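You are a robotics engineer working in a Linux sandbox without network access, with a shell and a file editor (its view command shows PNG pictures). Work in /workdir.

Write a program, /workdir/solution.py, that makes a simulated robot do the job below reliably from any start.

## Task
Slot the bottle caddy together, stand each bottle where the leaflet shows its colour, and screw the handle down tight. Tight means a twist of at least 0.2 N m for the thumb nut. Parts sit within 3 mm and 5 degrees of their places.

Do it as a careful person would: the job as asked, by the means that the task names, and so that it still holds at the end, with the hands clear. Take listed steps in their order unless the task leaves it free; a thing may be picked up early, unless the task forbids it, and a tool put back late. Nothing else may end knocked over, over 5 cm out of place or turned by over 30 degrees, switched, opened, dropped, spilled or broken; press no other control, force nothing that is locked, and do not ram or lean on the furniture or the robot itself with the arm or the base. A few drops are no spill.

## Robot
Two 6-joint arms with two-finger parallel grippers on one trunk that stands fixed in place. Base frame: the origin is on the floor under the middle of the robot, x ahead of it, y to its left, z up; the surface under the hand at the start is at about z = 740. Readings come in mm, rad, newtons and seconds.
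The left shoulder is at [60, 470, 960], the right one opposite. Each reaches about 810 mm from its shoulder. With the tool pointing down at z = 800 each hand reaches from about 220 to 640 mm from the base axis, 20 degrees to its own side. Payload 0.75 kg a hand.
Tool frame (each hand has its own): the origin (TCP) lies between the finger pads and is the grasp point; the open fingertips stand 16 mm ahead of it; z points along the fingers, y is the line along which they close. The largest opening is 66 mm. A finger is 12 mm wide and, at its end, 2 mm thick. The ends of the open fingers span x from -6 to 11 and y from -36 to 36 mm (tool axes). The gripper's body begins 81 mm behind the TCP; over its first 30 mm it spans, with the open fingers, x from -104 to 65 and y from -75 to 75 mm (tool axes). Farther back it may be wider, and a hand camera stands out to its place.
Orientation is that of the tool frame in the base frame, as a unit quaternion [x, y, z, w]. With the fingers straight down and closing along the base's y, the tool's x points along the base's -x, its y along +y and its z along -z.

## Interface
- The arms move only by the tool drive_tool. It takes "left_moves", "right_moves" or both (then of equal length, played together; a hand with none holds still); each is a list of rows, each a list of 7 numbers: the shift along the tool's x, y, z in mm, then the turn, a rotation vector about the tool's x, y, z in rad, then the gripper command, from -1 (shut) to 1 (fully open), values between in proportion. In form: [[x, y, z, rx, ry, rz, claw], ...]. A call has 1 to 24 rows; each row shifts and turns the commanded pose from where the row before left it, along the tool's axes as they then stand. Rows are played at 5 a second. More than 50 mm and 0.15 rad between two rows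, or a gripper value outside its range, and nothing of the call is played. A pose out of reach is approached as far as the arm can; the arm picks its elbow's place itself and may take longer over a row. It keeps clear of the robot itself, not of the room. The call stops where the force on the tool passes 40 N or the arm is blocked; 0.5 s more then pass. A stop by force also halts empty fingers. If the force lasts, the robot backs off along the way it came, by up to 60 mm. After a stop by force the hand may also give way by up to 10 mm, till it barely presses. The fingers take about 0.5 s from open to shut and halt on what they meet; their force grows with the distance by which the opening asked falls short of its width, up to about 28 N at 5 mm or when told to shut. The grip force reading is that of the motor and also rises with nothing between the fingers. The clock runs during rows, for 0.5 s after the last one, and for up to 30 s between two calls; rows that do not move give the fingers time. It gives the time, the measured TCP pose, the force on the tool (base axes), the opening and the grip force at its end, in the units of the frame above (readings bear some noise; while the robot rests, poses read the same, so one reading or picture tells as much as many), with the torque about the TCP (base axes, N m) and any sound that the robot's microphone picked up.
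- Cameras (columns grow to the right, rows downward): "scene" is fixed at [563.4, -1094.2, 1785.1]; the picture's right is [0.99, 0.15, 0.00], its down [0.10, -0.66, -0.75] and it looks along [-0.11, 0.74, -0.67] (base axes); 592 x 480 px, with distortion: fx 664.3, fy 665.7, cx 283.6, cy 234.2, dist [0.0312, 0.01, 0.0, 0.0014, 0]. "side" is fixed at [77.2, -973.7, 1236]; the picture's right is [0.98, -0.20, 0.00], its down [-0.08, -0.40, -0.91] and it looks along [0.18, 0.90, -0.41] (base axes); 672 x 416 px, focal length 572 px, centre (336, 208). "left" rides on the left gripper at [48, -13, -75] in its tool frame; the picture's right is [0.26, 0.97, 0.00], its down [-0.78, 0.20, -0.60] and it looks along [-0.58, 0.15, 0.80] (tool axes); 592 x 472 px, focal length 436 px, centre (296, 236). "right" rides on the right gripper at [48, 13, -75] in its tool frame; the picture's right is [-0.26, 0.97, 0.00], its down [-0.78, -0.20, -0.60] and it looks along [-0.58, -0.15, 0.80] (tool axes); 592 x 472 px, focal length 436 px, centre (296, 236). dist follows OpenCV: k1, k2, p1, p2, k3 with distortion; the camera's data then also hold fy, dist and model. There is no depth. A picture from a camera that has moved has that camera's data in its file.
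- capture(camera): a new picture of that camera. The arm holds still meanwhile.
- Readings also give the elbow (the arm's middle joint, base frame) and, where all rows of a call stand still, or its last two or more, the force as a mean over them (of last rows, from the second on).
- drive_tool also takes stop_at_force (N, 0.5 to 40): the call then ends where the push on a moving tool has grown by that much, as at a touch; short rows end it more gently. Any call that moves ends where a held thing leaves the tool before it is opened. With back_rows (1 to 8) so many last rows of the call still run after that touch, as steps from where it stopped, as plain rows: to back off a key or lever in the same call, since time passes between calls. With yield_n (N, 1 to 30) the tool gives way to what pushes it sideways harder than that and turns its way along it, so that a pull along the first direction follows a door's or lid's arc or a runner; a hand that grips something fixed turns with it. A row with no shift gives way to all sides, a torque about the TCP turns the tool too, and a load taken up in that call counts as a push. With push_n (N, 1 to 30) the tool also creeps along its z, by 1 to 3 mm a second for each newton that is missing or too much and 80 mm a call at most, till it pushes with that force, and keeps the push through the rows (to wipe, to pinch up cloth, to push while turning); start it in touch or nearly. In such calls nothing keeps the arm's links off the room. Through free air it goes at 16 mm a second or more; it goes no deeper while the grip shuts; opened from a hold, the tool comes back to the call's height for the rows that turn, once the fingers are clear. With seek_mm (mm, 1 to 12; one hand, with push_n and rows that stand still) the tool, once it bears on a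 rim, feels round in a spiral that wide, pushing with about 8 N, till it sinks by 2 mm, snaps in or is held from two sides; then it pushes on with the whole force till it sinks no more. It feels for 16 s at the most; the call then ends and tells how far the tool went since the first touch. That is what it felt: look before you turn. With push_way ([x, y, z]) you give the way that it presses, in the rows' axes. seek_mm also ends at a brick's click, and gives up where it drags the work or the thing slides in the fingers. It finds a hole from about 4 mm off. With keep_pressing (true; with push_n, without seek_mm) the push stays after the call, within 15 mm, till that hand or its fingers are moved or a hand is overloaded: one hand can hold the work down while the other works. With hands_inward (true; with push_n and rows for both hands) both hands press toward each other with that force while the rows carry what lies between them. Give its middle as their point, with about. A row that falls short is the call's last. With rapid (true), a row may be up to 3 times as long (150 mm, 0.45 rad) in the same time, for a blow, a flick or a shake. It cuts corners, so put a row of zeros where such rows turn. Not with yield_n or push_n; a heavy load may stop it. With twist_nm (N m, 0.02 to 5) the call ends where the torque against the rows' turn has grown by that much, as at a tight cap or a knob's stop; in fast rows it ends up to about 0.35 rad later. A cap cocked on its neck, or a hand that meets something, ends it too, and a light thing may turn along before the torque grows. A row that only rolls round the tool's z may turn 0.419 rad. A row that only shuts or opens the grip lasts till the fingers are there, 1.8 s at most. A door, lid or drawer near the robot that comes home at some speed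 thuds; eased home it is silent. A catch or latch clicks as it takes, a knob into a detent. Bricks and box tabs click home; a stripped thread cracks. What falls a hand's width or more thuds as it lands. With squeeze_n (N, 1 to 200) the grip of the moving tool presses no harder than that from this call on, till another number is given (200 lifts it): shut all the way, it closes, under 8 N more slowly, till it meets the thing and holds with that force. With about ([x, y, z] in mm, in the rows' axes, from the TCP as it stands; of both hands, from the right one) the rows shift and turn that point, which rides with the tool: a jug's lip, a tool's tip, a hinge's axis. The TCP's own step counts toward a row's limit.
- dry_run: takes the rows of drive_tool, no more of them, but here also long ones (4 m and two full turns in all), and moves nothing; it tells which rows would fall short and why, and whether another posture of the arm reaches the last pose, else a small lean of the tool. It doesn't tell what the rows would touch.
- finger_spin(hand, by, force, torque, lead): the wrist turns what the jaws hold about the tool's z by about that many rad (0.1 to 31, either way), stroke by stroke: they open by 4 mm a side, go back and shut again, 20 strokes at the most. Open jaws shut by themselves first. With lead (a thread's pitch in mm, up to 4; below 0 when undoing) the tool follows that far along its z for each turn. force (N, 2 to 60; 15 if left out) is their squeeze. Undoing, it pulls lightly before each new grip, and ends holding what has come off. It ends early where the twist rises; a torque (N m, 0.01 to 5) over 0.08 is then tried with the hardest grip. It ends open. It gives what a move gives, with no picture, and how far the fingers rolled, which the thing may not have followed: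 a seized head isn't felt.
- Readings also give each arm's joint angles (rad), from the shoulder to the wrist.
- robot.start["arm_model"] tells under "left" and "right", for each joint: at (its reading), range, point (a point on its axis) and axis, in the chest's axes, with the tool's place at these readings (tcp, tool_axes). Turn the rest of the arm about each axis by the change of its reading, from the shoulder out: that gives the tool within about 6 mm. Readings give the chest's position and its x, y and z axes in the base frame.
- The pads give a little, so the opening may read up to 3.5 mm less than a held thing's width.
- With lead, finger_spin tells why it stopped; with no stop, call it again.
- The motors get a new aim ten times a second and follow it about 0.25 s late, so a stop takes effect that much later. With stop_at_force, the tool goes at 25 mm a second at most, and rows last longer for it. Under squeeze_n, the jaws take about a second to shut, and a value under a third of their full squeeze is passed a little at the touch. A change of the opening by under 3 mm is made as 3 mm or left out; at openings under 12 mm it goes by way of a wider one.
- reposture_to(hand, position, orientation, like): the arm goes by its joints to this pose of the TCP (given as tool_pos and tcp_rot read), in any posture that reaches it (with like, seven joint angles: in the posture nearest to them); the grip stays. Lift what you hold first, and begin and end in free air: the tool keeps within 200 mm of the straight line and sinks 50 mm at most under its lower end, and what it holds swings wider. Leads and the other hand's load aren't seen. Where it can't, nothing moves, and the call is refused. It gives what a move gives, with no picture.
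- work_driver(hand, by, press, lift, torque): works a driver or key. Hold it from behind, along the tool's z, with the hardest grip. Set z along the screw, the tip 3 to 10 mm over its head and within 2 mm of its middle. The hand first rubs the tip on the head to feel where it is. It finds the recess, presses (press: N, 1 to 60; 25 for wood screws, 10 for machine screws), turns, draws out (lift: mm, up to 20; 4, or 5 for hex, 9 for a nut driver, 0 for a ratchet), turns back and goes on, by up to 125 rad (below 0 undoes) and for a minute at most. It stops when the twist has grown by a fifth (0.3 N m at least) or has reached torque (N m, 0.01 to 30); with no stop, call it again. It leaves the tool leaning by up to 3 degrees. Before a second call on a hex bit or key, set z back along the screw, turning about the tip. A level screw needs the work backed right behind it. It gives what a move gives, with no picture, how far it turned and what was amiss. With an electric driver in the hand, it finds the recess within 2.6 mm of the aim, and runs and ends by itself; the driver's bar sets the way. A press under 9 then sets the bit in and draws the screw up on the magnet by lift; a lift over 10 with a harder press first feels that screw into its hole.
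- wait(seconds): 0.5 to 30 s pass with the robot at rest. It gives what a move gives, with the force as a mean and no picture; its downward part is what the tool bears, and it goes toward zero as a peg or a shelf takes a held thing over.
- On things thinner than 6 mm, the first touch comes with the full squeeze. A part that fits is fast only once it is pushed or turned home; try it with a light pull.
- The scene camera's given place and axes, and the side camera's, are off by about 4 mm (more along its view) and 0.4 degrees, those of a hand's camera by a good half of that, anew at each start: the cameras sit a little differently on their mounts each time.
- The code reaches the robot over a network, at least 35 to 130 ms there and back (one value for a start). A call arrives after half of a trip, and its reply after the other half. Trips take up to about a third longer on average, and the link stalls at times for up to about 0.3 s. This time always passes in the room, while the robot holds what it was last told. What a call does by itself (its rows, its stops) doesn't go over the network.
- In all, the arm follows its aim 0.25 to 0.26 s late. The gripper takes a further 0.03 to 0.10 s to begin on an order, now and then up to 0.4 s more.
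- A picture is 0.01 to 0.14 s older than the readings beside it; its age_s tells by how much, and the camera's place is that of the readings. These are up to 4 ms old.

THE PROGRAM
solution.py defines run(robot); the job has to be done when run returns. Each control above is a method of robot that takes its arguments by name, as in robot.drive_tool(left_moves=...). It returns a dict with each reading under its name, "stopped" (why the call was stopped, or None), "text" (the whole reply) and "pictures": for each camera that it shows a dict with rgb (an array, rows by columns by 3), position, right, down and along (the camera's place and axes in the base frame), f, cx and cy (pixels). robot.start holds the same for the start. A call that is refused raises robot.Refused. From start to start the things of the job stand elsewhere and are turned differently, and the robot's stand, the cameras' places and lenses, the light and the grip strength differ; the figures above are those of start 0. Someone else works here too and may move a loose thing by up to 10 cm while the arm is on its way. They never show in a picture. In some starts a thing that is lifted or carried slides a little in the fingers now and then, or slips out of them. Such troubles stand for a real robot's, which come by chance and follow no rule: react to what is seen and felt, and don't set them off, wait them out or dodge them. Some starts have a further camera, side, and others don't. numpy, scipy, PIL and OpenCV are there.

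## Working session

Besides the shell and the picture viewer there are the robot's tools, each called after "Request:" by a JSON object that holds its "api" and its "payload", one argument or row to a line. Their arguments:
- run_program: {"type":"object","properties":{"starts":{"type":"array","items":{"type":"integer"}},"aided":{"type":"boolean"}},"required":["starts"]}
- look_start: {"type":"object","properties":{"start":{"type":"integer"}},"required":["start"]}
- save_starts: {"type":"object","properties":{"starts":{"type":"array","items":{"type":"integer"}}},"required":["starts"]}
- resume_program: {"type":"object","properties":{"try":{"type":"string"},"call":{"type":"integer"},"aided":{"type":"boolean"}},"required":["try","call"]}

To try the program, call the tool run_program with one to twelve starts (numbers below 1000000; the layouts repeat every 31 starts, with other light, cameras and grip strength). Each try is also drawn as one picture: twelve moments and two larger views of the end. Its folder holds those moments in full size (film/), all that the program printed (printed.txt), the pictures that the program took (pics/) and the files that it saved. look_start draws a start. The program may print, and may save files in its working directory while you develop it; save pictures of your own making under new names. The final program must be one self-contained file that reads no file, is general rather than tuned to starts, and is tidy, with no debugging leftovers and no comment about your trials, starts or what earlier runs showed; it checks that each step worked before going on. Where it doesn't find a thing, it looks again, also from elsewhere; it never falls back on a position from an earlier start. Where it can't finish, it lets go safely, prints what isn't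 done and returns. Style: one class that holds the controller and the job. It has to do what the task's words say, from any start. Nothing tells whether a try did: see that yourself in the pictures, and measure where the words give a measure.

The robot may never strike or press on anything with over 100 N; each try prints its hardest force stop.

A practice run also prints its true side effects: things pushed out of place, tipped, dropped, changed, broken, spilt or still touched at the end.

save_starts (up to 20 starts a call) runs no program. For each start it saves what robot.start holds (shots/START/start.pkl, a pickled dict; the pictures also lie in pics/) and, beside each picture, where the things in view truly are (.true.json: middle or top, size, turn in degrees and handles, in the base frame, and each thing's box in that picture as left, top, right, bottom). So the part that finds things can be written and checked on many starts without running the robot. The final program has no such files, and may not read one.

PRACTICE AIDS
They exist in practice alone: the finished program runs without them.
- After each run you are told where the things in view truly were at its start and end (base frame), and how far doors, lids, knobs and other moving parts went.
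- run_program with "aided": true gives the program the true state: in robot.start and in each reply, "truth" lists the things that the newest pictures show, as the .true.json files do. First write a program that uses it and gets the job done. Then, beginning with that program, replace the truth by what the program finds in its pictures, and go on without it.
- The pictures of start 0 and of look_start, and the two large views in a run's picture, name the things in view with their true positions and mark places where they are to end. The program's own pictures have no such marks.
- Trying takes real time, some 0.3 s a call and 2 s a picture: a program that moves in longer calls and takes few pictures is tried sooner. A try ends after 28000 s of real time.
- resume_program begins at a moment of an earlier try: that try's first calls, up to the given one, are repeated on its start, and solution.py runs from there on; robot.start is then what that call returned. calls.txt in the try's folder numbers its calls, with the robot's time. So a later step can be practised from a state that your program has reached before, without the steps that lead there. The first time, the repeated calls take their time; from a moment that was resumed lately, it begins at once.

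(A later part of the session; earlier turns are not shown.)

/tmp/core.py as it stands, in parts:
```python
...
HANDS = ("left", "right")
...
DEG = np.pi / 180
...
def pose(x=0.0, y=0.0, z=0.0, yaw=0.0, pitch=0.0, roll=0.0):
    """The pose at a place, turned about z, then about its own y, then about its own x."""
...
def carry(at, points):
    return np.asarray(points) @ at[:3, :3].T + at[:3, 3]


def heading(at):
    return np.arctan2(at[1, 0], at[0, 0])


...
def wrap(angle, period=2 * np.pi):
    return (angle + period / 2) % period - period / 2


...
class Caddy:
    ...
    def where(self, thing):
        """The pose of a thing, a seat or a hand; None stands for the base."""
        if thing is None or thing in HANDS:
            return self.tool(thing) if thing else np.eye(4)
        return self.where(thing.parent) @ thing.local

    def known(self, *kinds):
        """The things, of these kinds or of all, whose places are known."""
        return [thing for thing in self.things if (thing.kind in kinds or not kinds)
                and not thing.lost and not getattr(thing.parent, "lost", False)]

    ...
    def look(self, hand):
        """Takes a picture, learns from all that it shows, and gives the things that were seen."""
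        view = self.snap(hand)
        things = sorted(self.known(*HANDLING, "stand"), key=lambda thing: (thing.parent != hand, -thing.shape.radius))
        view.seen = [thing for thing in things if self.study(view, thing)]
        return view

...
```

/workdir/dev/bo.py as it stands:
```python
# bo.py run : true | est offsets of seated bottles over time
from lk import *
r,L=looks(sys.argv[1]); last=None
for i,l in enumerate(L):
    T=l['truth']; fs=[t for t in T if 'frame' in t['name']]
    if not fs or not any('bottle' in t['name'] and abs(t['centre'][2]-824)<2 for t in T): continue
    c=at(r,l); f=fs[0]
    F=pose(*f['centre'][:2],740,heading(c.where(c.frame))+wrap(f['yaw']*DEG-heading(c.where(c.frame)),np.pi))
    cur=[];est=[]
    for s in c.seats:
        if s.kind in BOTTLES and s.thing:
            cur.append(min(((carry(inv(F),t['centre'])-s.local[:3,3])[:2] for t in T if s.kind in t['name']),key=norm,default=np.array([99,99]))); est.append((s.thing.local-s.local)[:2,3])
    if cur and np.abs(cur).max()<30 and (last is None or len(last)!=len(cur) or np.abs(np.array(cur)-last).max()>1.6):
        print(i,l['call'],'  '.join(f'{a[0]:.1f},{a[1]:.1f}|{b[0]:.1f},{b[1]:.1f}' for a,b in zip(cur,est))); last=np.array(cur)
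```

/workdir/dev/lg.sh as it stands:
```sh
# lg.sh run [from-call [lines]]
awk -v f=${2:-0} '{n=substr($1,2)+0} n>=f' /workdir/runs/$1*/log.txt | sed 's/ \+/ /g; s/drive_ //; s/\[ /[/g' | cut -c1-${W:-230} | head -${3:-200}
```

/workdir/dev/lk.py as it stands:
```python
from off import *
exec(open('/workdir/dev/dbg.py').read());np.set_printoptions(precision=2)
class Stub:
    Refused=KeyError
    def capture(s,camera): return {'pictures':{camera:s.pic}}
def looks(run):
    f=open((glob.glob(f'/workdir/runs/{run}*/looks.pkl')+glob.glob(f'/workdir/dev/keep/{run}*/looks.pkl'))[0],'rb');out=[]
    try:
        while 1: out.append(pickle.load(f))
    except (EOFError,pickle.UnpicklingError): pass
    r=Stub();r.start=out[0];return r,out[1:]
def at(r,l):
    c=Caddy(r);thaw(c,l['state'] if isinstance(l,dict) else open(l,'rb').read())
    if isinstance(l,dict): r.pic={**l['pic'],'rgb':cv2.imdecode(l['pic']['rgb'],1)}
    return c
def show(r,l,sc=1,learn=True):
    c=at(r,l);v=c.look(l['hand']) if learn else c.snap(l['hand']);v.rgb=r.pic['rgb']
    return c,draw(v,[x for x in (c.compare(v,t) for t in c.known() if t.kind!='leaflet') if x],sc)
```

```bash
cd /workdir/dev; cat > bt.py <<'E'
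# bt.py run from to : true | est of the bottle centre nearest to the work, after each look
from lk import *
r,L=looks(sys.argv[1]); a,b=int(sys.argv[2]),int(sys.argv[3]); kind=sys.argv[4]
for i in range(len(L)-1):
    l=L[i]
    if not a<=l['call']<=b: continue
    T=l['truth']; fs=[t for t in T if 'frame' in t['name']]
    if not fs: continue
    c=at(r,L[i+1]); f=fs[0]; c0=at(r,l); v=c0.look(l['hand']); c=c0
    F=pose(*f['centre'][:2],740,heading(c.where(c.frame))+wrap(f['yaw']*DEG-heading(c.where(c.frame)),np.pi))
    for th in c.known(kind):
        if th.parent and not any(s.thing is th for s in c.seats):
            e=carry(inv(c.where(c.frame))@c.where(th),[0,0,72.5])
            t=min((t for t in T if kind in t['name']),key=lambda t:norm(carry(inv(F),t['centre'])-e),default=None)
            if t: d=carry(inv(F),t['centre']); print(i,l['call'],l['hand'][0],'held' if th.parent in HANDS else 'free','seen' if th in v.seen else '----','est',e.round(1),'true',d.round(1),'err',(e-d).round(1),t['centre'],f['centre'],f['yaw'], t.get('size'))
E
./py bt.py 034_start180 320 400 cider
```

```text
126 320 l held seen est [ -2.1 -34.1 154.6] true [ -1.6 -34.8 155. ] err [-0.6  0.6 -0.4] [397.0, -36.0, 895.0] [364.0, -47.0, 834.0] -69.0 [57.0, 56.0, 145.0]
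127 321 r held seen est [ -2.  -34.3 154.6] true [ -1.6 -34.8 155. ] err [-0.4  0.4 -0.4] [397.0, -36.0, 895.0] [364.0, -47.0, 834.0] -69.0 [57.0, 56.0, 145.0]
128 323 l held seen est [ -0.8 -34.3 118.1] true [ -0.3 -34.2 119. ] err [-0.5 -0.1 -0.9] [396.0, -35.0, 859.0] [364.0, -47.0, 834.0] -69.0 [57.0, 56.0, 145.0]
129 324 r held seen est [ -0.7 -34.4 118.2] true [ -0.3 -34.2 119. ] err [-0.4 -0.2 -0.8] [396.0, -35.0, 859.0] [364.0, -47.0, 834.0] -69.0 [57.0, 56.0, 145.0]
130 326 l held seen est [ -0.5 -32.7  90.8] true [  0.1 -33.2  91. ] err [-0.6  0.6 -0.2] [395.0, -35.0, 831.0] [364.0, -47.0, 834.0] -69.0 [57.0, 56.0, 145.0]
131 327 r held seen est [ -0.3 -32.7  90.7] true [  0.1 -33.2  91. ] err [-0.4  0.5 -0.3] [395.0, -35.0, 831.0] [364.0, -47.0, 834.0] -69.0 [57.0, 56.0, 145.0]
132 329 l held seen est [ -0.9 -33.4  89.7] true [ -0.3 -34.2  90. ] err [-0.6  0.8 -0.3] [396.0, -35.0, 830.0] [364.0, -47.0, 834.0] -69.0 [57.0, 56.0, 145.0]
133 330 r held seen est [ -1.  -33.2  89.5] true [ -0.3 -34.2  90. ] err [-0.7  1.  -0.5] [396.0, -35.0, 830.0] [364.0, -47.0, 834.0] -69.0 [57.0, 56.0, 145.0]
134 332 l held seen est [  0.4 -34.3  91.7] true [  1.2 -35.8  92. ] err [-0.9  1.5 -0.3] [397.0, -33.0, 832.0] [364.0, -47.0, 834.0] -69.0 [57.0, 56.0, 145.0]
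135 333 r held seen est [  0.2 -34.1  91.5] true [  1.2 -35.8  92. ] err [-1.   1.7 -0.5] [397.0, -33.0, 832.0] [364.0, -47.0, 834.0] -69.0 [57.0, 56.0, 145.0]
136 335 l held seen est [  0.8 -34.4  84.5] true [  1.2 -35.8  85. ] err [-0.5  1.5 -0.5] [397.0, -33.0, 825.0] [364.0, -47.0, 834.0] -69.0 [57.0, 56.0, 145.0]
137 336 r held seen est [  0.7 -34.4  84.5] true [  1.2 -35.8  85. ] err [-0.5  1.4 -0.5] [397.0, -33.0, 825.0] [364.0, -47.0, 834.0] -69.0 [57.0, 56.0, 145.0]
138 339 l free seen est [  1.2 -34.8  83.9] true [  2.2 -36.2  84. ] err [-0.9  1.4 -0.1] [397.0, -32.0, 824.0] [364.0, -47.0, 834.0] -69.0 [57.0, 56.0, 145.0]
139 340 r free seen est [  1.9 -35.6  84.2] true [  2.2 -36.2  84. ] err [-0.3  0.5  0.2] [397.0, -32.0, 824.0] [364.0, -47.0, 834.0] -69.0 [57.0, 56.0, 145.0]
140 344 l held seen est [  0.7 -31.7  89.3] true [  1.4 -32.7  89. ] err [-0.7  0.9  0.3] [394.0, -34.0, 829.0] [364.0, -47.0, 834.0] -69.0 [57.0, 56.0, 145.0]
141 345 r held seen est [  0.2 -31.3  88.9] true [  1.4 -32.7  89. ] err [-1.2  1.4 -0.1] [394.0, -34.0, 829.0] [364.0, -47.0, 834.0] -69.0 [57.0, 56.0, 145.0]
142 347 l held seen est [  0.3 -32.6  90. ] true [  0.7 -34.5  90. ] err [-0.3  1.9 -0. ] [396.0, -34.0, 830.0] [364.0, -47.0, 834.0] -69.0 [57.0, 56.0, 145.0]
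143 348 r held seen est [  0.2 -31.5  89.4] true [  0.7 -34.5  90. ] err [-0.5  3.  -0.6] [396.0, -34.0, 830.0] [364.0, -47.0, 834.0] -69.0 [57.0, 56.0, 145.0]
144 350 l held seen est [  1.8 -34.8  91.3] true [  2.2 -36.2  91. ] err [-0.4  1.4  0.3] [397.0, -32.0, 831.0] [364.0, -47.0, 834.0] -69.0 [57.0, 56.0, 145.0]
145 351 r held seen est [  1.7 -34.6  91.1] true [  2.2 -36.2  91. ] err [-0.5  1.6  0.1] [397.0, -32.0, 831.0] [364.0, -47.0, 834.0] -69.0 [57.0, 56.0, 145.0]
146 353 l held seen est [  0.8 -32.3  88.7] true [  1.  -33.6  89. ] err [-0.2  1.3 -0.3] [395.0, -34.0, 829.0] [364.0, -47.0, 834.0] -69.0 [57.0, 56.0, 145.0]
147 354 r held seen est [  0.6 -32.1  88.5] true [  1.  -33.6  89. ] err [-0.4  1.5 -0.5] [395.0, -34.0, 829.0] [364.0, -47.0, 834.0] -69.0 [57.0, 56.0, 145.0]
148 356 l held seen est [ -0.5 -33.3  90.7] true [  0.3 -35.5  91. ] err [-0.8  2.2 -0.3] [397.0, -34.0, 831.0] [364.0, -47.0, 834.0] -69.0 [57.0, 56.0, 145.0]
149 357 r held seen est [ -0.6 -33.2  90.5] true [  0.3 -35.5  91. ] err [-0.9  2.2 -0.5] [397.0, -34.0, 831.0] [364.0, -47.0, 834.0] -69.0 [57.0, 56.0, 145.0]
150 359 l held seen est [  0.9 -35.1  84.2] true [  2.2 -36.2  85. ] err [-1.3  1.1 -0.8] [397.0, -32.0, 825.0] [364.0, -47.0, 834.0] -69.0 [57.0, 56.0, 145.0]
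151 360 r held seen est [  1.  -35.1  84.1] true [  2.2 -36.2  85. ] err [-1.2  1.1 -0.9] [397.0, -32.0, 825.0] [364.0, -47.0, 834.0] -69.0 [57.0, 56.0, 145.0]
152 363 l free seen est [  0.8 -36.1  83.9] true [  1.8 -37.1  84. ] err [-1.   1.  -0.1] [398.0, -32.0, 824.0] [364.0, -47.0, 834.0] -69.0 [57.0, 56.0, 145.0]
153 364 r free seen est [  1.3 -36.7  84.1] true [  1.8 -37.1  84. ] err [-0.5  0.4  0.1] [398.0, -32.0, 824.0] [364.0, -47.0, 834.0] -69.0 [57.0, 56.0, 145.0]
154 368 l held seen est [ -0.5 -32.   89. ] true [  0.1 -33.2  89. ] err [-0.6  1.3 -0. ] [395.0, -35.0, 829.0] [364.0, -47.0, 834.0] -69.0 [57.0, 56.0, 145.0]
155 369 r held seen est [ -0.6 -31.8  88.7] true [  0.1 -33.2  89. ] err [-0.7  1.5 -0.3] [395.0, -35.0, 829.0] [364.0, -47.0, 834.0] -69.0 [57.0, 56.0, 145.0]
156 371 l held seen est [ -0.5 -34.9  90.2] true [ -0.  -36.4  90. ] err [-0.4  1.5  0.2] [398.0, -34.0, 830.0] [364.0, -47.0, 834.0] -69.0 [57.0, 56.0, 145.0]
157 372 r held seen est [ -0.6 -34.7  90. ] true [ -0.  -36.4  90. ] err [-0.5  1.7  0. ] [398.0, -34.0, 830.0] [364.0, -47.0, 834.0] -69.0 [57.0, 56.0, 145.0]
158 374 l held seen est [ -0.5 -37.2  83.9] true [ -0.  -36.4  85. ] err [-0.4 -0.8 -1.1] [398.0, -34.0, 825.0] [364.0, -47.0, 834.0] -69.0 [57.0, 56.0, 145.0]
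159 375 r held seen est [ -0.5 -36.9  84.4] true [ -0.  -36.4  85. ] err [-0.4 -0.5 -0.6] [398.0, -34.0, 825.0] [364.0, -47.0, 834.0] -69.0 [57.0, 56.0, 145.0]
160 378 l free seen est [ -1.3 -36.4  83.9] true [ -0.4 -37.3  84. ] err [-0.9  0.9 -0.1] [399.0, -34.0, 824.0] [364.0, -47.0, 834.0] -69.0 [57.0, 56.0, 145.0]
161 379 r free seen est [ -0.9 -36.8  84.1] true [ -0.4 -37.3  84. ] err [-0.5  0.5  0.1] [399.0, -34.0, 824.0] [364.0, -47.0, 834.0] -69.0 [57.0, 56.0, 145.0]
162 383 l held seen est [ -1.9 -34.9  89.7] true [ -1.6 -34.8  90. ] err [-0.4 -0.2 -0.3] [397.0, -36.0, 830.0] [364.0, -47.0, 834.0] -69.0 [57.0, 56.0, 145.0]
163 384 r held seen est [ -2.1 -33.9  90. ] true [ -1.6 -34.8  90. ] err [-0.5  0.9  0. ] [397.0, -36.0, 830.0] [364.0, -47.0, 834.0] -69.0 [57.0, 56.0, 145.0]
164 386 l held seen est [ -1.4 -32.4  89.3] true [ -0.3 -34.2  89. ] err [-1.1  1.8  0.3] [396.0, -35.0, 829.0] [364.0, -47.0, 834.0] -69.0 [57.0, 56.0, 145.0]
165 387 r held seen est [ -1.4 -32.4  89.3] true [ -0.3 -34.2  89. ] err [-1.1  1.8  0.3] [396.0, -35.0, 829.0] [364.0, -47.0, 834.0] -69.0 [57.0, 56.0, 145.0]
166 389 l held seen est [ -2.  -32.6  86.9] true [ -1.6 -34.8  87. ] err [-0.4  2.1 -0.1] [397.0, -36.0, 827.0] [364.0, -47.0, 834.0] -69.0 [57.0, 56.0, 145.0]
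167 390 r held seen est [ -2.2 -32.4  86.6] true [ -1.6 -34.8  87. ] err [-0.6  2.4 -0.4] [397.0, -36.0, 827.0] [364.0, -47.0, 834.0] -69.0 [57.0, 56.0, 145.0]
168 392 l held seen est [ -0.3 -33.7  89.7] true [  0.3 -35.5  90. ] err [-0.6  1.8 -0.3] [397.0, -34.0, 830.0] [364.0, -47.0, 834.0] -69.0 [57.0, 56.0, 145.0]
169 393 r held seen est [ -0.3 -33.6  89.6] true [  0.3 -35.5  90. ] err [-0.6  1.8 -0.4] [397.0, -34.0, 830.0] [364.0, -47.0, 834.0] -69.0 [57.0, 56.0, 145.0]
170 395 l held seen est [  0.6 -34.9  84.4] true [  0.9 -36.8  85. ] err [-0.3  1.9 -0.6] [398.0, -33.0, 825.0] [364.0, -47.0, 834.0] -69.0 [57.0, 56.0, 145.0]
171 396 r held seen est [  0.6 -34.9  84.4] true [  0.9 -36.8  85. ] err [-0.3  1.9 -0.6] [398.0, -33.0, 825.0] [364.0, -47.0, 834.0] -69.0 [57.0, 56.0, 145.0]
172 399 l free seen est [  0.3 -36.6  83.9] true [  0.9 -36.8  84. ] err [-0.6  0.1 -0.1] [398.0, -33.0, 824.0] [364.0, -47.0, 834.0] -69.0 [57.0, 56.0, 145.0]
173 400 r free seen est [  0.8 -37.1  84.1] true [  0.9 -36.8  84. ] err [-0.1 -0.4  0.1] [398.0, -33.0, 824.0] [364.0, -47.0, 834.0] -69.0 [57.0, 56.0, 145.0]
```

```bash
cd /workdir/dev; sed -i "s/,t\['centre'\],f\['centre'\],f\['yaw'\], t.get('size'))/)/" bt.py; ./py bt.py 034_start180 810 850 ginger; W=170 bash lg.sh 034_start180 826 32
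```

```text
382 810 r held seen est [ 68.8 -35.1 120.1] true [ 68.1 -34.7 118. ] err [ 0.7 -0.4  2.1]
383 811 l held seen est [ 69.4 -35.7 118.8] true [ 69.  -35.1 118. ] err [ 0.3 -0.6  0.8]
384 813 r held seen est [ 68.2 -33.8  91.7] true [ 67.9 -32.5  90. ] err [ 0.3 -1.4  1.7]
385 814 l held seen est [ 68.4 -34.   91.4] true [ 67.9 -32.5  90. ] err [ 0.5 -1.5  1.4]
386 816 r held seen est [ 67.8 -33.7  86.3] true [ 66.9 -32.1  85. ] err [ 0.9 -1.6  1.3]
387 817 l held seen est [ 67.8 -33.8  86. ] true [ 66.9 -32.1  85. ] err [ 0.8 -1.7  1. ]
388 820 r free seen est [ 68.8 -31.8  83.8] true [ 67.3 -31.2  84. ] err [ 1.5 -0.6 -0.2]
389 821 l free seen est [ 67.9 -31.3  84.2] true [ 67.3 -31.2  84. ] err [ 0.6 -0.1  0.2]
390 825 r held seen est [ 67.7 -33.6  91.7] true [ 67.9 -32.5  90. ] err [-0.2 -1.1  1.7]
391 826 l held seen est [ 67.8 -33.7  91. ] true [ 67.9 -32.5  90. ] err [-0.1 -1.2  1. ]
392 828 r held seen est [ 67.  -33.5  87.1] true [ 67.9 -32.5  85. ] err [-0.8 -1.1  2.1]
393 829 l held seen est [ 67.2 -33.7  86.5] true [ 67.9 -32.5  85. ] err [-0.6 -1.3  1.5]
394 831 r held seen est [ 67.5 -34.4  89.9] true [ 68.4 -33.8  87. ] err [-1.  -0.6  2.9]
395 832 l held seen est [ 68.3 -35.2  88.7] true [ 68.4 -33.8  87. ] err [-0.2 -1.4  1.7]
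396 834 r held seen est [ 66.6 -33.   90.6] true [ 66.9 -32.1  89. ] err [-0.3 -0.8  1.6]
397 835 l held seen est [ 66.9 -33.2  90.2] true [ 66.9 -32.1  89. ] err [-0.1 -1.1  1.2]
398 837 r held seen est [ 67.3 -34.   89.6] true [ 66.9 -32.1  88. ] err [ 0.4 -1.8  1.6]
399 838 l held seen est [ 67.3 -34.   89.4] true [ 66.9 -32.1  88. ] err [ 0.4 -1.9  1.4]
400 840 r held seen est [ 65.8 -35.   87.4] true [ 66.2 -34.   85. ] err [-0.4 -1.   2.4]
401 841 l held seen est [ 65.9 -35.2  87.1] true [ 66.2 -34.   85. ] err [-0.3 -1.2  2.1]
402 843 r held seen est [ 67.5 -33.9  90.6] true [ 67.5 -33.4  88. ] err [-0.  -0.5  2.6]
403 844 l held seen est [ 68.1 -34.5  89.6] true [ 67.5 -33.4  88. ] err [ 0.6 -1.1  1.6]
404 846 r held seen est [ 67.  -34.5  87.2] true [ 67.5 -33.4  85. ] err [-0.5 -1.1  2.2]
405 847 l held seen est [ 67.2 -34.8  86.8] true [ 67.5 -33.4  85. ] err [-0.3 -1.3  1.8]
406 849 r held seen est [ 68.5 -34.3  90.9] true [ 68.4 -33.8  88. ] err [ 0.  -0.5  2.9]
407 850 l held seen est [ 69.1 -35.   89.9] true [ 68.4 -33.8  88. ] err [ 0.6 -1.2  1.9]
[826] look#391 l gin70/58 cid56/61 nut70/84 | moved ['gin[0.3 0.3 -0.7 0.3 -0.4 0. ]']
[826] misfit ginger h18 [1.2 0.2] tilt 1.1
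[827] l 5 t1201 [376.1 27.2 894.5] F [-3. 5.3 4.4] Mz 0.02 g 32.6 w 27.4 
[828] look#392 r fra72/75 han69/91 sta64/88 sid55/86 sid76/41 mid70/56 cro65/86 cro53/57 cid53/80 bit52/78 cid53/79 bit59/81 gin83/87 nut66/85 nut68/86 | moved ['gin[-2.3
[829] look#393 l gin70/58 cid62/61 nut73/81 | moved ['gin[0. 0.4 -0.6 0.3 0. -0. ]']
[829] misfit ginger h11 [0.5 2.7] tilt 0.3
[830] l 8 t1205 [377. 28.6 896.4] F [-0.1 -0.3 -3.2] Mz 0.02 g 33.0 w 27.4 
[831] look#394 r fra73/79 han67/92 sta65/88 sid56/86 sid76/36 mid70/59 cro65/85 cro52/54 cid50/80 bit52/78 cid54/78 bit58/83 gin82/87 nut65/84 nut67/88 | moved ['gin[0.4 
[832] look#395 l gin68/58 cid73/64 nut73/87 | moved ['gin[-0.4 2.1 -1.2 1.4 0.5 -0. ]']
[832] misfit ginger h18 [1.6 -2.1] tilt 0.4
[833] l 7 t1208 [375.8 27.1 898.2] F [-0.5 -0.8 -2.4] Mz 0.06 g 33.1 w 27.4 
[834] look#396 r fra73/81 han68/92 sta66/89 sid56/86 sid72/37 mid69/60 cro69/86 cro54/55 cid51/79 bit51/76 cid54/79 bit58/80 gin76/87 nut64/86 nut67/88 | moved ['gin[0.2 
[835] look#397 l gin68/60 cid61/61 nut72/83 | moved ['gin[0. 0.6 -0.4 0.3 -0. -0. ]']
[835] misfit ginger h18 [1.8 -0.6] tilt 0.2
[836] l 6 t1211 [376.1 27.9 897.3] F [0.8 -0.5 -3. ] Mz 0.04 g 33.7 w 27.4 
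[837] look#398 r fra73/81 han69/92 sta66/90 sid57/86 sid73/34 mid69/59 cro68/86 cro52/54 cid51/79 bit51/77 cid54/79 bit58/81 gin80/87 nut65/86 nut67/88 | moved ['gin[0.1 
[838] look#399 l gin69/60 cid72/61 nut75/83 | moved ['gin[0. 0.1 -0.2 0.1 0. -0. ]']
[838] misfit ginger h18 [0.9 -1.4] tilt 0.1
[839] l 5 t1214 [378.5 26.9 894.9] F [-0.3 0.9 6.5] Mz 0.07 g 33.0 w 27.4 
[840] look#400 r fra73/76 han69/91 sta64/89 sid57/86 sid73/40 mid70/58 cro67/85 cro52/54 cid52/80 bit52/78 cid55/78 bit58/82 gin75/87 nut65/86 nut67/90 | moved ['gin[-3. 
[841] look#401 l gin70/61 cid71/63 nut75/86 | moved ['gin[-0.1 0.4 -0.3 0.3 0.2 -0. ]']
[841] misfit ginger h11 [0.9 3.3] tilt 0.6
[842] l 8 t1218 [376.1 28.9 897.5] F [0.7 -0.7 -2.5] Mz 0.03 g 32.6 w 27.4 
[843] look#402 r fra72/82 han69/92 sta66/88 sid57/86 sid71/34 mid71/60 cro69/86 cro52/55 cid54/79 bit51/78 cid54/79 bit60/81 gin79/87 nut67/81 nut68/89 | moved ['gin[1.1 
[844] look#403 l gin69/59 cid69/63 nut63/71 | moved ['gin[-0.5 1.6 -0.9 1.1 0.7 -0.1]']
[844] misfit ginger h18 [1. -1.2] tilt 0.4
[845] l 5 t1220 [376.6 27.9 894.6] F [-1.6 3.3 5.1] Mz 0.05 g 32.8 w 27.4 
[846] look#404 r fra73/77 han69/92 sta66/88 sid59/86 sid68/36 mid70/57 cro68/84 cro54/54 cid52/80 bit52/77 cid54/79 bit59/81 gin74/87 nut66/57 nut70/87 | moved ['gin[-1.2
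[847] look#405 l gin71/59 cid67/63 | moved ['gin[-0.1 0.5 -0.5 0.3 0.2 -0. ]']
[847] misfit ginger h11 [1.5 3. ] tilt 0.2
[848] l 8 t1224 [375.8 29.9 897.8] F [0.7 0. -1.8] Mz 0.05 g 32.9 w 27.4 
[849] look#406 r fra72/79 han70/92 sta66/87 sid56/86 sid72/37 mid72/59 cro67/86 cro53/54 cid52/79 bit52/76 cid56/79 bit59/81 gin81/86 nut69/62 nut67/87 | moved ['gin[0.8 
```

```bash
cd /workdir/dev; for s in 184 170 168 147; do echo == $s; ./py bo.py 034_start$s | tail -8; done; cat ../runs/034_start184/printed.txt
```

```text
== 184
152 350 -0.0,-0.1|0.7,-0.1
172 391 0.1,-0.9|-0.4,-0.8  -0.0,-0.1|0.1,-0.9
198 443 0.1,-0.9|-1.8,-2.1  -0.0,-0.1|0.2,-0.7  -0.2,-1.1|-0.2,-1.2
262 585 0.1,-0.9|-2.0,-1.9  -0.0,-0.1|0.8,0.9  1.3,0.2|0.9,0.7  -0.2,-1.1|-0.2,-1.2
370 786 0.1,-0.9|-0.9,0.2  -0.0,-0.1|0.2,0.8  1.3,0.2|0.1,0.3  -0.2,-1.1|-0.2,-0.5  0.4,-2.2|1.0,-0.8
504 1031 0.2,-1.9|-1.2,-1.0  -0.0,-0.1|-0.2,1.0  1.4,-0.8|3.0,-5.6  -0.2,-1.1|1.0,-0.1  3.5,3.5|2.3,0.8  0.4,-2.2|1.0,-0.9
546 1167 -0.9,-1.0|-1.5,-2.0  -0.1,0.9|-0.2,1.1  1.2,1.2|0.8,-0.6  -0.2,-1.1|1.0,-0.1  2.5,3.4|2.2,1.5  0.3,-1.2|1.1,-1.4
== 170
130 337 -1.2,1.0|-0.4,1.3
169 417 0.2,-1.0|-0.3,-0.6  -1.2,1.0|-0.6,2.1
183 447 0.2,-1.0|0.6,-0.7  -1.2,1.0|-0.6,2.2  -0.3,-0.6|0.2,-0.6
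197 476 0.2,-1.0|-0.6,-0.5  -1.2,1.0|-0.6,2.2  0.2,-0.4|0.1,0.6  -0.3,-0.6|0.2,-0.6
253 580 0.2,-1.0|-1.2,-0.6  -1.2,1.0|-1.3,0.8  0.2,-0.4|0.2,1.0  -0.3,-0.6|-4.5,-1.2  2.8,-0.5|2.1,-0.1
1044 1992 0.2,0.0|1.3,-3.3  -0.1,2.0|-0.6,2.2  1.2,0.6|-0.9,1.9  0.8,0.3|-0.1,1.3  1.2,2.4|0.3,1.5  2.9,0.5|2.7,1.4
1068 2047 0.1,-2.0|1.3,-3.3  -0.1,2.0|-1.3,3.2  0.2,-0.4|-1.0,2.0  0.7,-0.7|-0.1,1.3  0.2,1.4|-0.4,1.7  1.8,-0.5|2.7,1.4
== 168
170 399 -1.2,1.1|0.2,1.8
186 432 -1.2,1.1|0.3,2.0  0.2,-0.1|1.0,0.4
234 524 -1.2,1.1|2.1,1.4  0.2,-0.1|1.2,0.3  -3.1,0.7|-1.3,0.4
250 557 -1.2,1.1|0.8,1.6  0.2,-0.1|1.2,0.4  -3.1,0.7|-1.7,0.5  -1.9,-1.4|-1.3,-0.6
307 660 -1.2,1.1|1.8,2.4  0.2,-0.1|0.0,2.5  -3.1,0.7|-1.3,0.9  -1.9,-1.4|-1.7,-1.1  -2.3,-0.3|-1.5,0.4
335 707 0.4,1.1|1.2,3.0  0.6,-0.1|2.6,0.7  -1.5,-0.6|-1.2,0.8  -1.6,-0.2|-1.6,-1.2  -0.7,0.9|-1.5,0.2
402 836 0.4,1.1|1.1,3.2  0.6,-0.1|2.8,1.3  -1.5,-0.6|-3.1,-1.7  -1.6,-0.2|-1.5,-1.2  -0.7,0.9|-1.6,0.0  -1.3,-0.7|-1.1,0.3
== 147
211 613 -1.0,-0.0|-1.4,-0.4
231 655 -0.0,0.1|-0.4,-0.5  -1.0,-0.0|-1.5,-0.6
247 687 -0.0,0.1|0.5,-0.4  -1.0,-0.0|-1.6,0.5  1.8,0.6|0.6,-0.2
299 785 -0.0,0.1|0.4,-0.8  -1.0,-0.0|-1.3,0.5  3.2,-0.1|2.0,0.3  1.8,0.6|-0.9,-0.5
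345 872 -0.0,0.1|1.4,-1.8  -1.0,-0.0|-3.3,0.1  3.2,-0.1|3.4,0.2  1.8,0.6|-1.3,-0.7  1.3,-0.2|0.7,-0.3
572 1278 -1.0,0.2|-2.1,-0.1  -2.0,0.0|-2.2,-0.5  2.2,0.0|3.4,-0.8  0.8,0.7|0.5,0.9  2.0,2.9|1.4,1.2  0.3,-0.1|1.6,0.3
669 1569 -0.8,1.0|-1.0,-0.7  -1.2,1.0|-1.6,1.3  1.3,1.6|2.9,-1.9  0.8,0.3|0.5,2.1  1.2,1.4|-0.4,-1.1  0.9,1.6|1.6,1.2
Trouble: the ginger slipped out of the right hand
Trouble: the bitter slipped out of the right hand
Trouble: the nut slipped out of the left hand
The caddy is assembled, filled and screwed tight.
bottles -1.6,-1.8|0.2,-1.9  -0.2,1.1|1.0,-0.0  1.6,-2.8|1.3,0.2  1.0,0.0|0.9,-2.0  2.7,1.6|3.6,2.5  0.8,0.2|1.3,-1.1 twists [0.38, 0.06, 0.37]
calls 1294 looks 572 cpu 348
```

```bash
cd /workdir/dev; for s in 128 166; do n=$(grep "RAISED" ../runs/034_start$s/log.txt | head -1 | sed 's/\[\([0-9]*\)\].*/\1/'); W=200 bash lg.sh 034_start$s $((n-10)) 26 | grep -v look#; echo; done; grep STOP ../runs/034_start128/log.txt | grep -v twist | cut -c1-260
```

```text
[306] r 7 t527 [373.1 -53.6 930.7] F [0.4 0.2 -3.1] Mz 0.01 g 0.0 w 48.5 
[308] misfit cider h11 [1.2 0.5] tilt 0.1
[308] deliver -> True
[308] misfit cider h11 [1.2 0.5] tilt 0.1
[308] FILL cider[306.9 -43.6 751.4]
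[308] PICK cider102 right lean33 cost9 at[643.7 -111.5]
[309] l 13 t531 [247.3 452.7 1099.8] F [0.3 -0.3 -3. ] Mz 0.0 g 0.0 w 66.0 
[310] r 16 t535 [506.2 -106.9 1030.3] F [-3.4 -3. -1.4] Mz -0.01 g 0.0 w 48.5 
[311] r 10 t537 [612.3 -119.1 927.3] F [-4.3 -3.5 0.4] Mz -0.01 g 0.0 w 48.5 
[313] r 9 t540 [639.3 -110.4 881.9] F [-5.6 -3.3 0.1] Mz -0.02 g 0.0 w 48.5 
[314] r 2 t541 [639.4 -110.3 882. ] F [-1.2 0. -0.2] Mz -0.04 g 27.7 w 27.0 
[315] r 14 t544 [568.6 -155.7 882.7] F [7.8 5.7 -10.2] Mz 0.03 g 28.0 w 27.0 
[316] repost r 0 t545 [568.6 -155.4 883.6] F [1.2 -0.2 -4.3] Mz -0.03 g 28.2 w 27.0 
[316] pick RAISED the right arm can't lift the cider
[316] fill RAISED the right arm can't lift the cider
[316] RECOVER
[317] r 7 t547 [570. -153. 917.4] F [0.3 -0.2 -6.8] Mz 0.05 g 27.7 w 27.0 
[317] DELIVER right cider[573.3 -153.5 739.6]
[318] r 12 t550 [569.7 -150.7 911.8] F [-4.1 -2.6 -4.7] Mz 0.04 g 27.9 w 27.0 
[319] r 6 t552 [568.9 -149.8 889.7] F [0.9 0.8 -1.9] Mz -0.04 g 27.9 w 27.0 
[320] misfit cider h12 [0.7 -1.6] tilt 0.5
[321] r 5 t554 [570.6 -150.1 879.8] F [0.6 0.8 2.4] Mz -0.02 g 28.3 w 27.0 

[379] r 2 t656 [399.6 -25.4 899.5] F [-0.3 0.2 2.1] Mz -0.03 g 0.1 w 48.4 
[380] r 7 t658 [399.8 -24.7 934.3] F [0.9 0.8 -1.9] Mz 0.0 g 0.0 w 48.4 
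[382] misfit cider h11 [0.6 0.5] tilt 0.1
[382] deliver -> True
[382] misfit cider h11 [0.6 0.5] tilt 0.1
[382] FILL cider[330.7 -45.3 751.3]
[382] PICK cider102 right lean33 cost4 at[679.9 -275.5]
[383] l 20 t663 [250.3 444.5 1100.1] F [1.1 -0.1 -0.2] Mz 0.01 g 0.1 w 65.9 
[384] r 12 t666 [655.1 -278.9 934.7] F [-3.8 -1.7 0.3] Mz 0.0 g 0.1 w 48.4 
[386] r 9 t669 [683.5 -269.6 889.1] F [-4.1 -1.4 -0.3] Mz 0.01 g 0.1 w 48.4 
[387] r 2 t670 [683.5 -269.3 889.2] F [-4.1 -1.4 0.3] Mz -0.02 g 24.6 w 27.2 
[388] r 11 t673 [634.1 -286.4 889.9] F [8.9 2.5 -10.4] Mz 0.04 g 24.7 w 27.2 
[389] repost r 0 t674 [633.6 -286.8 889.8] F [0. 0.4 -4.7] Mz 0.0 g 24.9 w 27.2 
[389] pick RAISED the right arm can't lift the cider
[389] fill RAISED the right arm can't lift the cider
[389] RECOVER
[390] r 7 t676 [637.7 -285.6 923.4] F [0.5 0.2 -6.1] Mz 0.04 g 25.1 w 27.2 
[390] DELIVER right cider[633.6 -289.9 739.4]
[391] r 12 t679 [637.7 -286.5 918.8] F [-3.5 -0.5 -3. ] Mz 0.02 g 24.5 w 27.2 
[392] r 6 t681 [637.6 -287.3 895.9] F [-0.5 0.7 -2.9] Mz 0.06 g 24.9 w 27.2 
[393] misfit cider h11 [3.7 -2.7] tilt 0.6
[394] r 5 t683 [639.2 -285.9 887.5] F [-0.9 -0.6 0.5] Mz 0.07 g 24.7 w 27.2 

[731]     drive_ r 2  t1175 [ 300.6 -309.8  756. ] F [-0.7  0.2 -0.7] Mz 0.04 g 0.2 w 41.2 STOP stopped in row 1 (right hand): the force on the tool passed its limit at 51 N (the readings are from after the stop); the commanded pose is now the measured one 
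```

```bash
cd /workdir; sed -n 95,175p src/a_geometry.py; sed -n 222,300p src/d_filter.py
```

```text
    return vectors / (norm(vectors, axis=-1, keepdims=True) + 1e-12)


def adjoint(at):
    """Takes a small step in a pose's own axes to a twist about the origin."""
    turn = at[:3, :3]
    return np.block([[turn, np.cross(at[:3, 3], turn.T).T], [np.zeros((3, 3)), turn]])


def pointing(yaw, lean=0.0, roll=0.0):
    """A tool that points down with its camera facing yaw, its fingers leaning that way by lean."""
    return pose(yaw=yaw, pitch=-lean, roll=roll) @ pose(pitch=np.pi)


def shoulder(hand):
    return pose(60, 470 * SIDE[hand], 960)


def links(root, q):
    """The frame at each joint, from the shoulder at root out, and last the tool."""
    base = root @ pose(yaw=q[0])
    upper = base @ pose(pitch=q[1] + ELBOW_BEND)
    fore = upper @ pose(z=UPPER_ARM, pitch=q[2] - ELBOW_BEND)
    rolled = fore @ pose(z=FOREARM, yaw=q[3])
    wrist = rolled @ pose(pitch=q[4])
    return base, upper, fore, rolled, wrist, wrist @ pose(z=HAND, yaw=q[5])


def forward(root, q):
    return links(root, q)[5]


def joint_twists(root, q):
    frames = links(root, q)
    axes = np.array([frame[:3, axis] for frame, axis in zip(frames, (2, 1, 1, 2, 1, 2))])
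    return np.hstack([np.cross([frame[:3, 3] for frame in frames], axes), axes]).T


def inverse(root, tool):
    """Joint angles for a tool pose; beyond reach they stretch the arm toward it."""
    tool = inv(root) @ tool
    wrist = tool[:3, 3] - HAND * tool[:3, 2]
    bend = np.arccos(np.clip((wrist @ wrist - UPPER_ARM ** 2 - FOREARM ** 2) / (2 * UPPER_ARM * FOREARM), -1, 1))
    swing = np.arctan2(wrist[1], wrist[0])
    rise = (np.arctan2(np.hypot(wrist[0], wrist[1]), wrist[2])
            - np.arctan2(FOREARM * np.sin(bend), UPPER_ARM + FOREARM * np.cos(bend)))
    rest = pose(yaw=swing, pitch=rise + bend)[:3, :3].T @ tool[:3, :3]
    return np.array([swing, rise - ELBOW_BEND, bend + ELBOW_BEND, np.arctan2(rest[1, 2], rest[0, 2]),
                     np.arccos(np.clip(rest[2, 2], -1, 1)), np.arctan2(rest[2, 1], -rest[2, 0])])


def slack(q):
    """How far the joint angles stay inside their working range."""
    return min((q - JOINT_LOW).min(), (JOINT_HIGH - q).min())


def lead(q, way, force=np.zeros(3), load=0.0):
    """How far the joints' commands have to lead for weight, a load's weight, friction and a force of the tool."""
    root = np.eye(4)
    place = forward(root, q)[:3, 3]
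    reach, burden = norm(place[:2]), 1 + 0.095 * load
    weight = np.array([0, 0.039 * reach, 9, 0, 0, 0]) * burden
    friction = np.array([1.5, 0.028 * reach * burden, 8, 2, 4, 2.5])
    return (way * friction - weight + joint_twists(root, q).T @ np.r_[force, np.cross(place, force)] / STIFFNESS) / 1000


def outreach(root, at):
    return norm(at[..., :2, 3] - root[:2, 3], axis=-1)


def eased(length):
    """The parts of the way at each row of a move that starts and ends gently, by at most 1 / length a row."""
    count = int(length) + min(3, 1 + int(2 * length))
    speeds = np.minimum(np.minimum(np.arange(1, count + 1), np.arange(count, 0, -1)), 2.5)
    return np.cumsum(speeds) / speeds.sum()


        plans += [plan for plan in best(costs + charted(staying, *reached)) if plan[0] < enough]
        beam = [(cost, drags[-1][1][-1], drags) for _, cost, drags in best(costs + charted(chart, *reached))]
    return [drags for _, _, drags in sorted(plans, key=lambda plan: plan[0])]


# ---------------------------------------------------------------- the controller

# Where the left hand looks from (x, y, z, heading and lean in degrees), in rounds; the right one mirrors it.
OUTLOOKS = (((230, 500, 1110, 0, -5), (230, 330, 1120, 0, -5), (270, 200, 1100, -35, 0), (200, 120, 1060, 0, -10),
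             (430, 230, 1060, -150, -5), (450, 380, 1080, -55, 0), (420, 380, 1060, 0, 20)),
            ((400, 520, 1080, -25, 15), (380, 250, 1080, 10, 15), (350, 150, 1060, -20, 15), (330, 130, 1060, -70, -5),
             (480, 300, 1070, 170, -15), (520, 480, 1070, -120, -10), (330, 450, 1080, -90, -10)))

# The spreads of an arm's errors: joint offsets, joint drift, the camera's place on the hand, the shoulder's place.
ARM_SPREAD = np.array([[0.02, 0.02, 0.025, 0.045, 0.04, 0.045], [0.0014, 0.0016, 0.002, 0.002, 0.0022, 0.002],
                       [2.0, 2.0, 3.5, 0.005, 0.005, 0.005], [3.5, 3.5, 2.5, 0.004, 0.005, 0]])
IN_MM = np.array([1, 1, 1, 100, 100, 100])
SLOTTED = np.diag(np.square([1.5, 0.6, 0.8, 0.012, 0.006, 0.005]))
GRIPPED = np.diag(np.square([2.0, 0.25, 2.0, 0.008, 0.04, 0.008]))


def resting(kind, shift, turn, at=np.eye(4)):
    """The covariance of a thing that rests on a level surface, upright or turned as in a pose."""
    gain = adjoint(pose_of(at[:3, :3].T, 0)) * [shift, shift, 0.3, 0.002, 0.002, turn * (kind not in ROUND or lies(at))]
    return gain @ gain.T


def swing(angle):
    """The covariance of a bottle that swings about its cap."""
    gain = adjoint(pose(z=HANDLING["cider"].pinch))[:, 3:5]
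    return angle ** 2 * gain @ gain.T


class Caddy:
    """Holds the estimate of the scene, the arm control and the job."""

    def __init__(self, robot):
        self.robot, self.reading = robot, robot.start
        self.rng = np.random.default_rng(1)
        self.covariance = np.diag(np.tile(ARM_SPREAD.ravel(), 2) ** 2)
        self.arms, self.things = {}, []
        for index, hand in enumerate(HANDS):
            q = self.joints(hand)
            mount = inv(forward(shoulder(hand), q)) @ self.camera_reading(robot.start["pictures"][hand])
            self.arms[hand] = SimpleNamespace(
                slot=ARM_SPREAD.size * index, offset=np.zeros(6), drift=np.zeros(6), drift_at=q, eye=mount,
                root=shoulder(hand), mount=mount, cast=np.zeros(2, np.float32), aim=None, synced=False, came_from=q,
                goal=q, lag=np.zeros(6), stick=np.zeros(6), way=np.zeros(6), claw=1.0, held=None, reach=600,
                way_out=None)
        self.frame, self.stand, self.leaflet = (self.add(kind) for kind in ("frame", "stand", "leaflet"))
        for kind, local in zip(("side", "side", "middle", "cross", "cross"), STAND_SLOTS):
            self.anchor(self.add(kind), self.stand, local, SLOTTED)
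        for kind in ("handle", *BOTTLES, *BOTTLES, "nut", "nut"):
            self.add(kind)
        self.cells = self.table = self.site = self.venture = None
        self.seats, self.snags = [], []

    # ------------------------------------------------------------ readings and the filter

    def joints(self, hand):
        """The arm's joint angles as read, from both the joints' and the tool's reading."""
        tool = pose_of(Rotation.from_quat(self.reading[f"{hand}_tcp_rot"]).as_matrix(), self.reading[f"{hand}_tool_pos"])
        q = np.delete(self.reading[f"{hand}_joint angles"], 2) * JOINT_SIGNS[hand]
        weights = np.array([1, 1, 1, 200, 200, 200])
        gain = weights[:, None] * (inv(adjoint(tool)) @ joint_twists(shoulder(hand), q))
        return q + np.linalg.solve(gain.T @ gain + 300 ** 2 * np.eye(6),
                                   gain.T @ (weights * step_between(forward(shoulder(hand), q), tool)))

    def width(self, hand):
        return self.reading[f"{hand}_width"]

    @staticmethod
    def camera_reading(picture):
        axes = np.array([picture["right"], picture["down"], picture["along"]]).T
        return pose_of(Rotation.from_matrix(axes).as_matrix(), picture["position"])

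    def kinship(self, hand, q):
        return np.exp(-norm((q - self.arms[hand].drift_at) * [1, 1, 1, 0.7, 0.7, 0.3]) / 0.8)
```

```bash
cd /workdir/dev; W=200 bash lg.sh 034_start128 726 30 | cut -c1-220; for s in 170 184; do n=$(grep "RAISED the nut slipped" ../runs/034_start$s/log.txt | head -1 | sed 's/\[\([0-9]*\)\].*/\1/'); W=200 bash lg.sh 034_start$s $((n-8)) 14 | grep -v look#; echo; done
```

```text
[726] r 6 t1170 [307.1 -304.2 789.2] F [1.8 1.1 -4. ] Mz -0.07 g 28.0 w 25.0 
[727] r 7 t1172 [306.6 -305.2 767.1] F [0.9 -1.1 0.2] Mz 0.03 g 27.0 w 25.0 
[728] look#302 r nut76/81 | moved ['nut[-0. -0. -0.1 -0.2 -0. 0. ]']
[728] misfit nut h12 [0.5 -0.5] tilt 0.2
[729] r 6 t1174 [306.5 -305.8 755.5] F [-6.5 -5.4 16.2] Mz 0.03 g 28.8 w 25.0 
[730] look#303 r nut74/86 | moved ['nut[-0. -0. -0. 0. 0. 0.]']
[730] misfit nut h0 [1. -0.1] tilt 0.2
[731] r 2 t1175 [300.6 -309.8 756. ] F [-0.7 0.2 -0.7] Mz 0.04 g 0.2 w 41.2 STOP stopped in row 1 (right hand): the force on the tool passed its limit at 51 N (the readings are from after the stop); t
[732] repost r 0 t1175 [300.8 -309.5 756.1] F [0.7 0.8 -0.7] Mz 0.02 g 0.1 w 41.2 
[733] r 7 t1178 [298.4 -310. 790.7] F [3.2 0.3 -2.4] Mz 0.0 g 0.1 w 48.2 
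[734] look#304 r nut70/87 | moved []
[734] deliver -> True
[734] park -> True
[734] FILL nut[313.9 -159.5 925.8]
[734] PICK nut144 right lean0 cost3 at[299.3 -301.2]
[735] r 13 t1181 [295.4 -296.9 915.1] F [0. 0.9 -2.8] Mz 0.0 g 0.0 w 48.2 
[736] r 6 t1183 [295.8 -298.5 814.2] F [-0.3 -0.1 1.4] Mz -0.01 g 0.1 w 48.2 
[737] look#305 r nut64/91 | moved []
[738] r 9 t1185 [297.2 -298.7 756.4] F [-1.3 -1. 3. ] Mz -0.01 g 0.0 w 48.2 
[739] r 2 t1186 [298.5 -297.4 756.6] F [0.2 0.6 3.7] Mz 0.01 g 28.4 w 24.2 
[740] r 7 t1188 [296.7 -297.8 792.2] F [-0.3 -0.3 -3. ] Mz -0.03 g 28.2 w 24.2 
[741] look#306 r nut77/93 | moved ['nut[0.3 0.1 0.3 0. 0.8 0. ]']
[741] pick -> True
[741] DELIVER right nut[313.9 -159.5 925.8]
[742] r 15 t1193 [245. -233.9 972.3] F [1.1 0.5 -2.5] Mz -0.06 g 28.3 w 24.2 
[743] r 7 t1195 [310.5 -156.7 971.2] F [-1.6 -2.9 -1.5] Mz -0.04 g 28.2 w 24.2 
[744] l 2 t1196 [246.5 453.3 1100.5] F [-0.4 0.2 0.1] Mz 0.0 g 0.0 w 66.0 
[745] l 19 t1200 [83.9 18.2 1068.2] F [0.4 1.7 -0.3] Mz 0.02 g 0.1 w 66.0 
[746] look#307 l fra76/75 han89/92 sid73/32 mid73/45 cro69/66 cro61/48 cid60/83 bit88/58 gin61/87 !cid86/17 bit64/83 gin73/58 nut68/85 nut72/89 | moved ['nut[0.3 0. -0.1 0. -0.6 0. ]']
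[747] look#308 r nut75/93 fra79/91 han76/91 sta75/60 sid86/41 sid49/47 gin57/88 cid60/75 gin60/88 | moved ['nut[-0.3 -0.1 -0.3 -0. 0.8 0. ]']
[2112] l 2 t3054 [249.7 453.4 1098.1] F [0.3 0.2 -0.8] Mz -0.03 g 0.0 w 48.0 
[2113] l 16 t3058 [579. 235. 814.6] F [-5.3 2.5 0.7] Mz -0.02 g 0.1 w 48.0 
[2115] l 10 t3061 [580.8 235. 761.2] F [1.2 -0.2 1.1] Mz 0.0 g 0.0 w 48.0 
[2116] l 2 t3062 [581. 235.4 761.1] F [-0.2 1.1 0.9] Mz 0.01 g 27.3 w 24.3 
[2117] l 7 t3064 [581.3 235. 794.3] F [-0.2 0.1 -2.1] Mz -0.01 g 26.6 w 24.3 
[2118] pick -> True
[2118] DELIVER left nut[377.2 44.3 925.8]
[2119] l 15 t3066 [549.3 172.7 849.7] F [0.3 -0.3 -2. ] Mz 0.01 g 20.9 w 0.0 STOP stopped in row 6 (left hand): the held thing left the tool; the commanded pose is now the measured one 
[2120] repost l 0 t3067 [546. 176. 841.9] F [6.4 -4.6 -0.8] Mz 0.01 g 21.2 w 0.0 
[2120] deliver RAISED the nut slipped out of the left hand
[2120] fill RAISED the nut slipped out of the left hand
[2120] RECOVER

[1060] l 9 t1509 [603.7 33.5 757.1] F [-4.4 4.3 2. ] Mz -0.03 g 0.0 w 47.9 
[1061] l 2 t1511 [604.9 34.4 757.3] F [-2.5 2.5 2. ] Mz 0.03 g 33.2 w 24.8 
[1062] l 7 t1513 [605. 33. 795.6] F [1.2 -2.6 -2.7] Mz -0.01 g 33.6 w 24.8 
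[1063] pick -> True
[1063] DELIVER left nut[520. 180. 740.]
[1064] l 6 t1515 [575.9 82.8 828. ] F [2.4 -1.9 -2.7] Mz -0.08 g 32.8 w 24.8 
[1065] l 8 t1517 [513.4 172.6 794.8] F [2.5 -2.1 -3.1] Mz 0.07 g 32.9 w 24.8 
[1066] l 7 t1519 [511.2 173.8 774.5] F [-2.3 2.5 1.4] Mz 0.0 g 24.7 w 0.0 STOP stopped in row 5 (left hand): the held thing left the tool; the commanded pose is now the measured one 
[1067] repost l 0 t1520 [507.3 174.7 771.9] F [2.5 -2.6 -2.2] Mz 0.07 g 25.3 w 0.0 
[1067] deliver RAISED the nut slipped out of the left hand
[1067] park RAISED the nut slipped out of the left hand
[1067] fill RAISED the nut slipped out of the left hand
```

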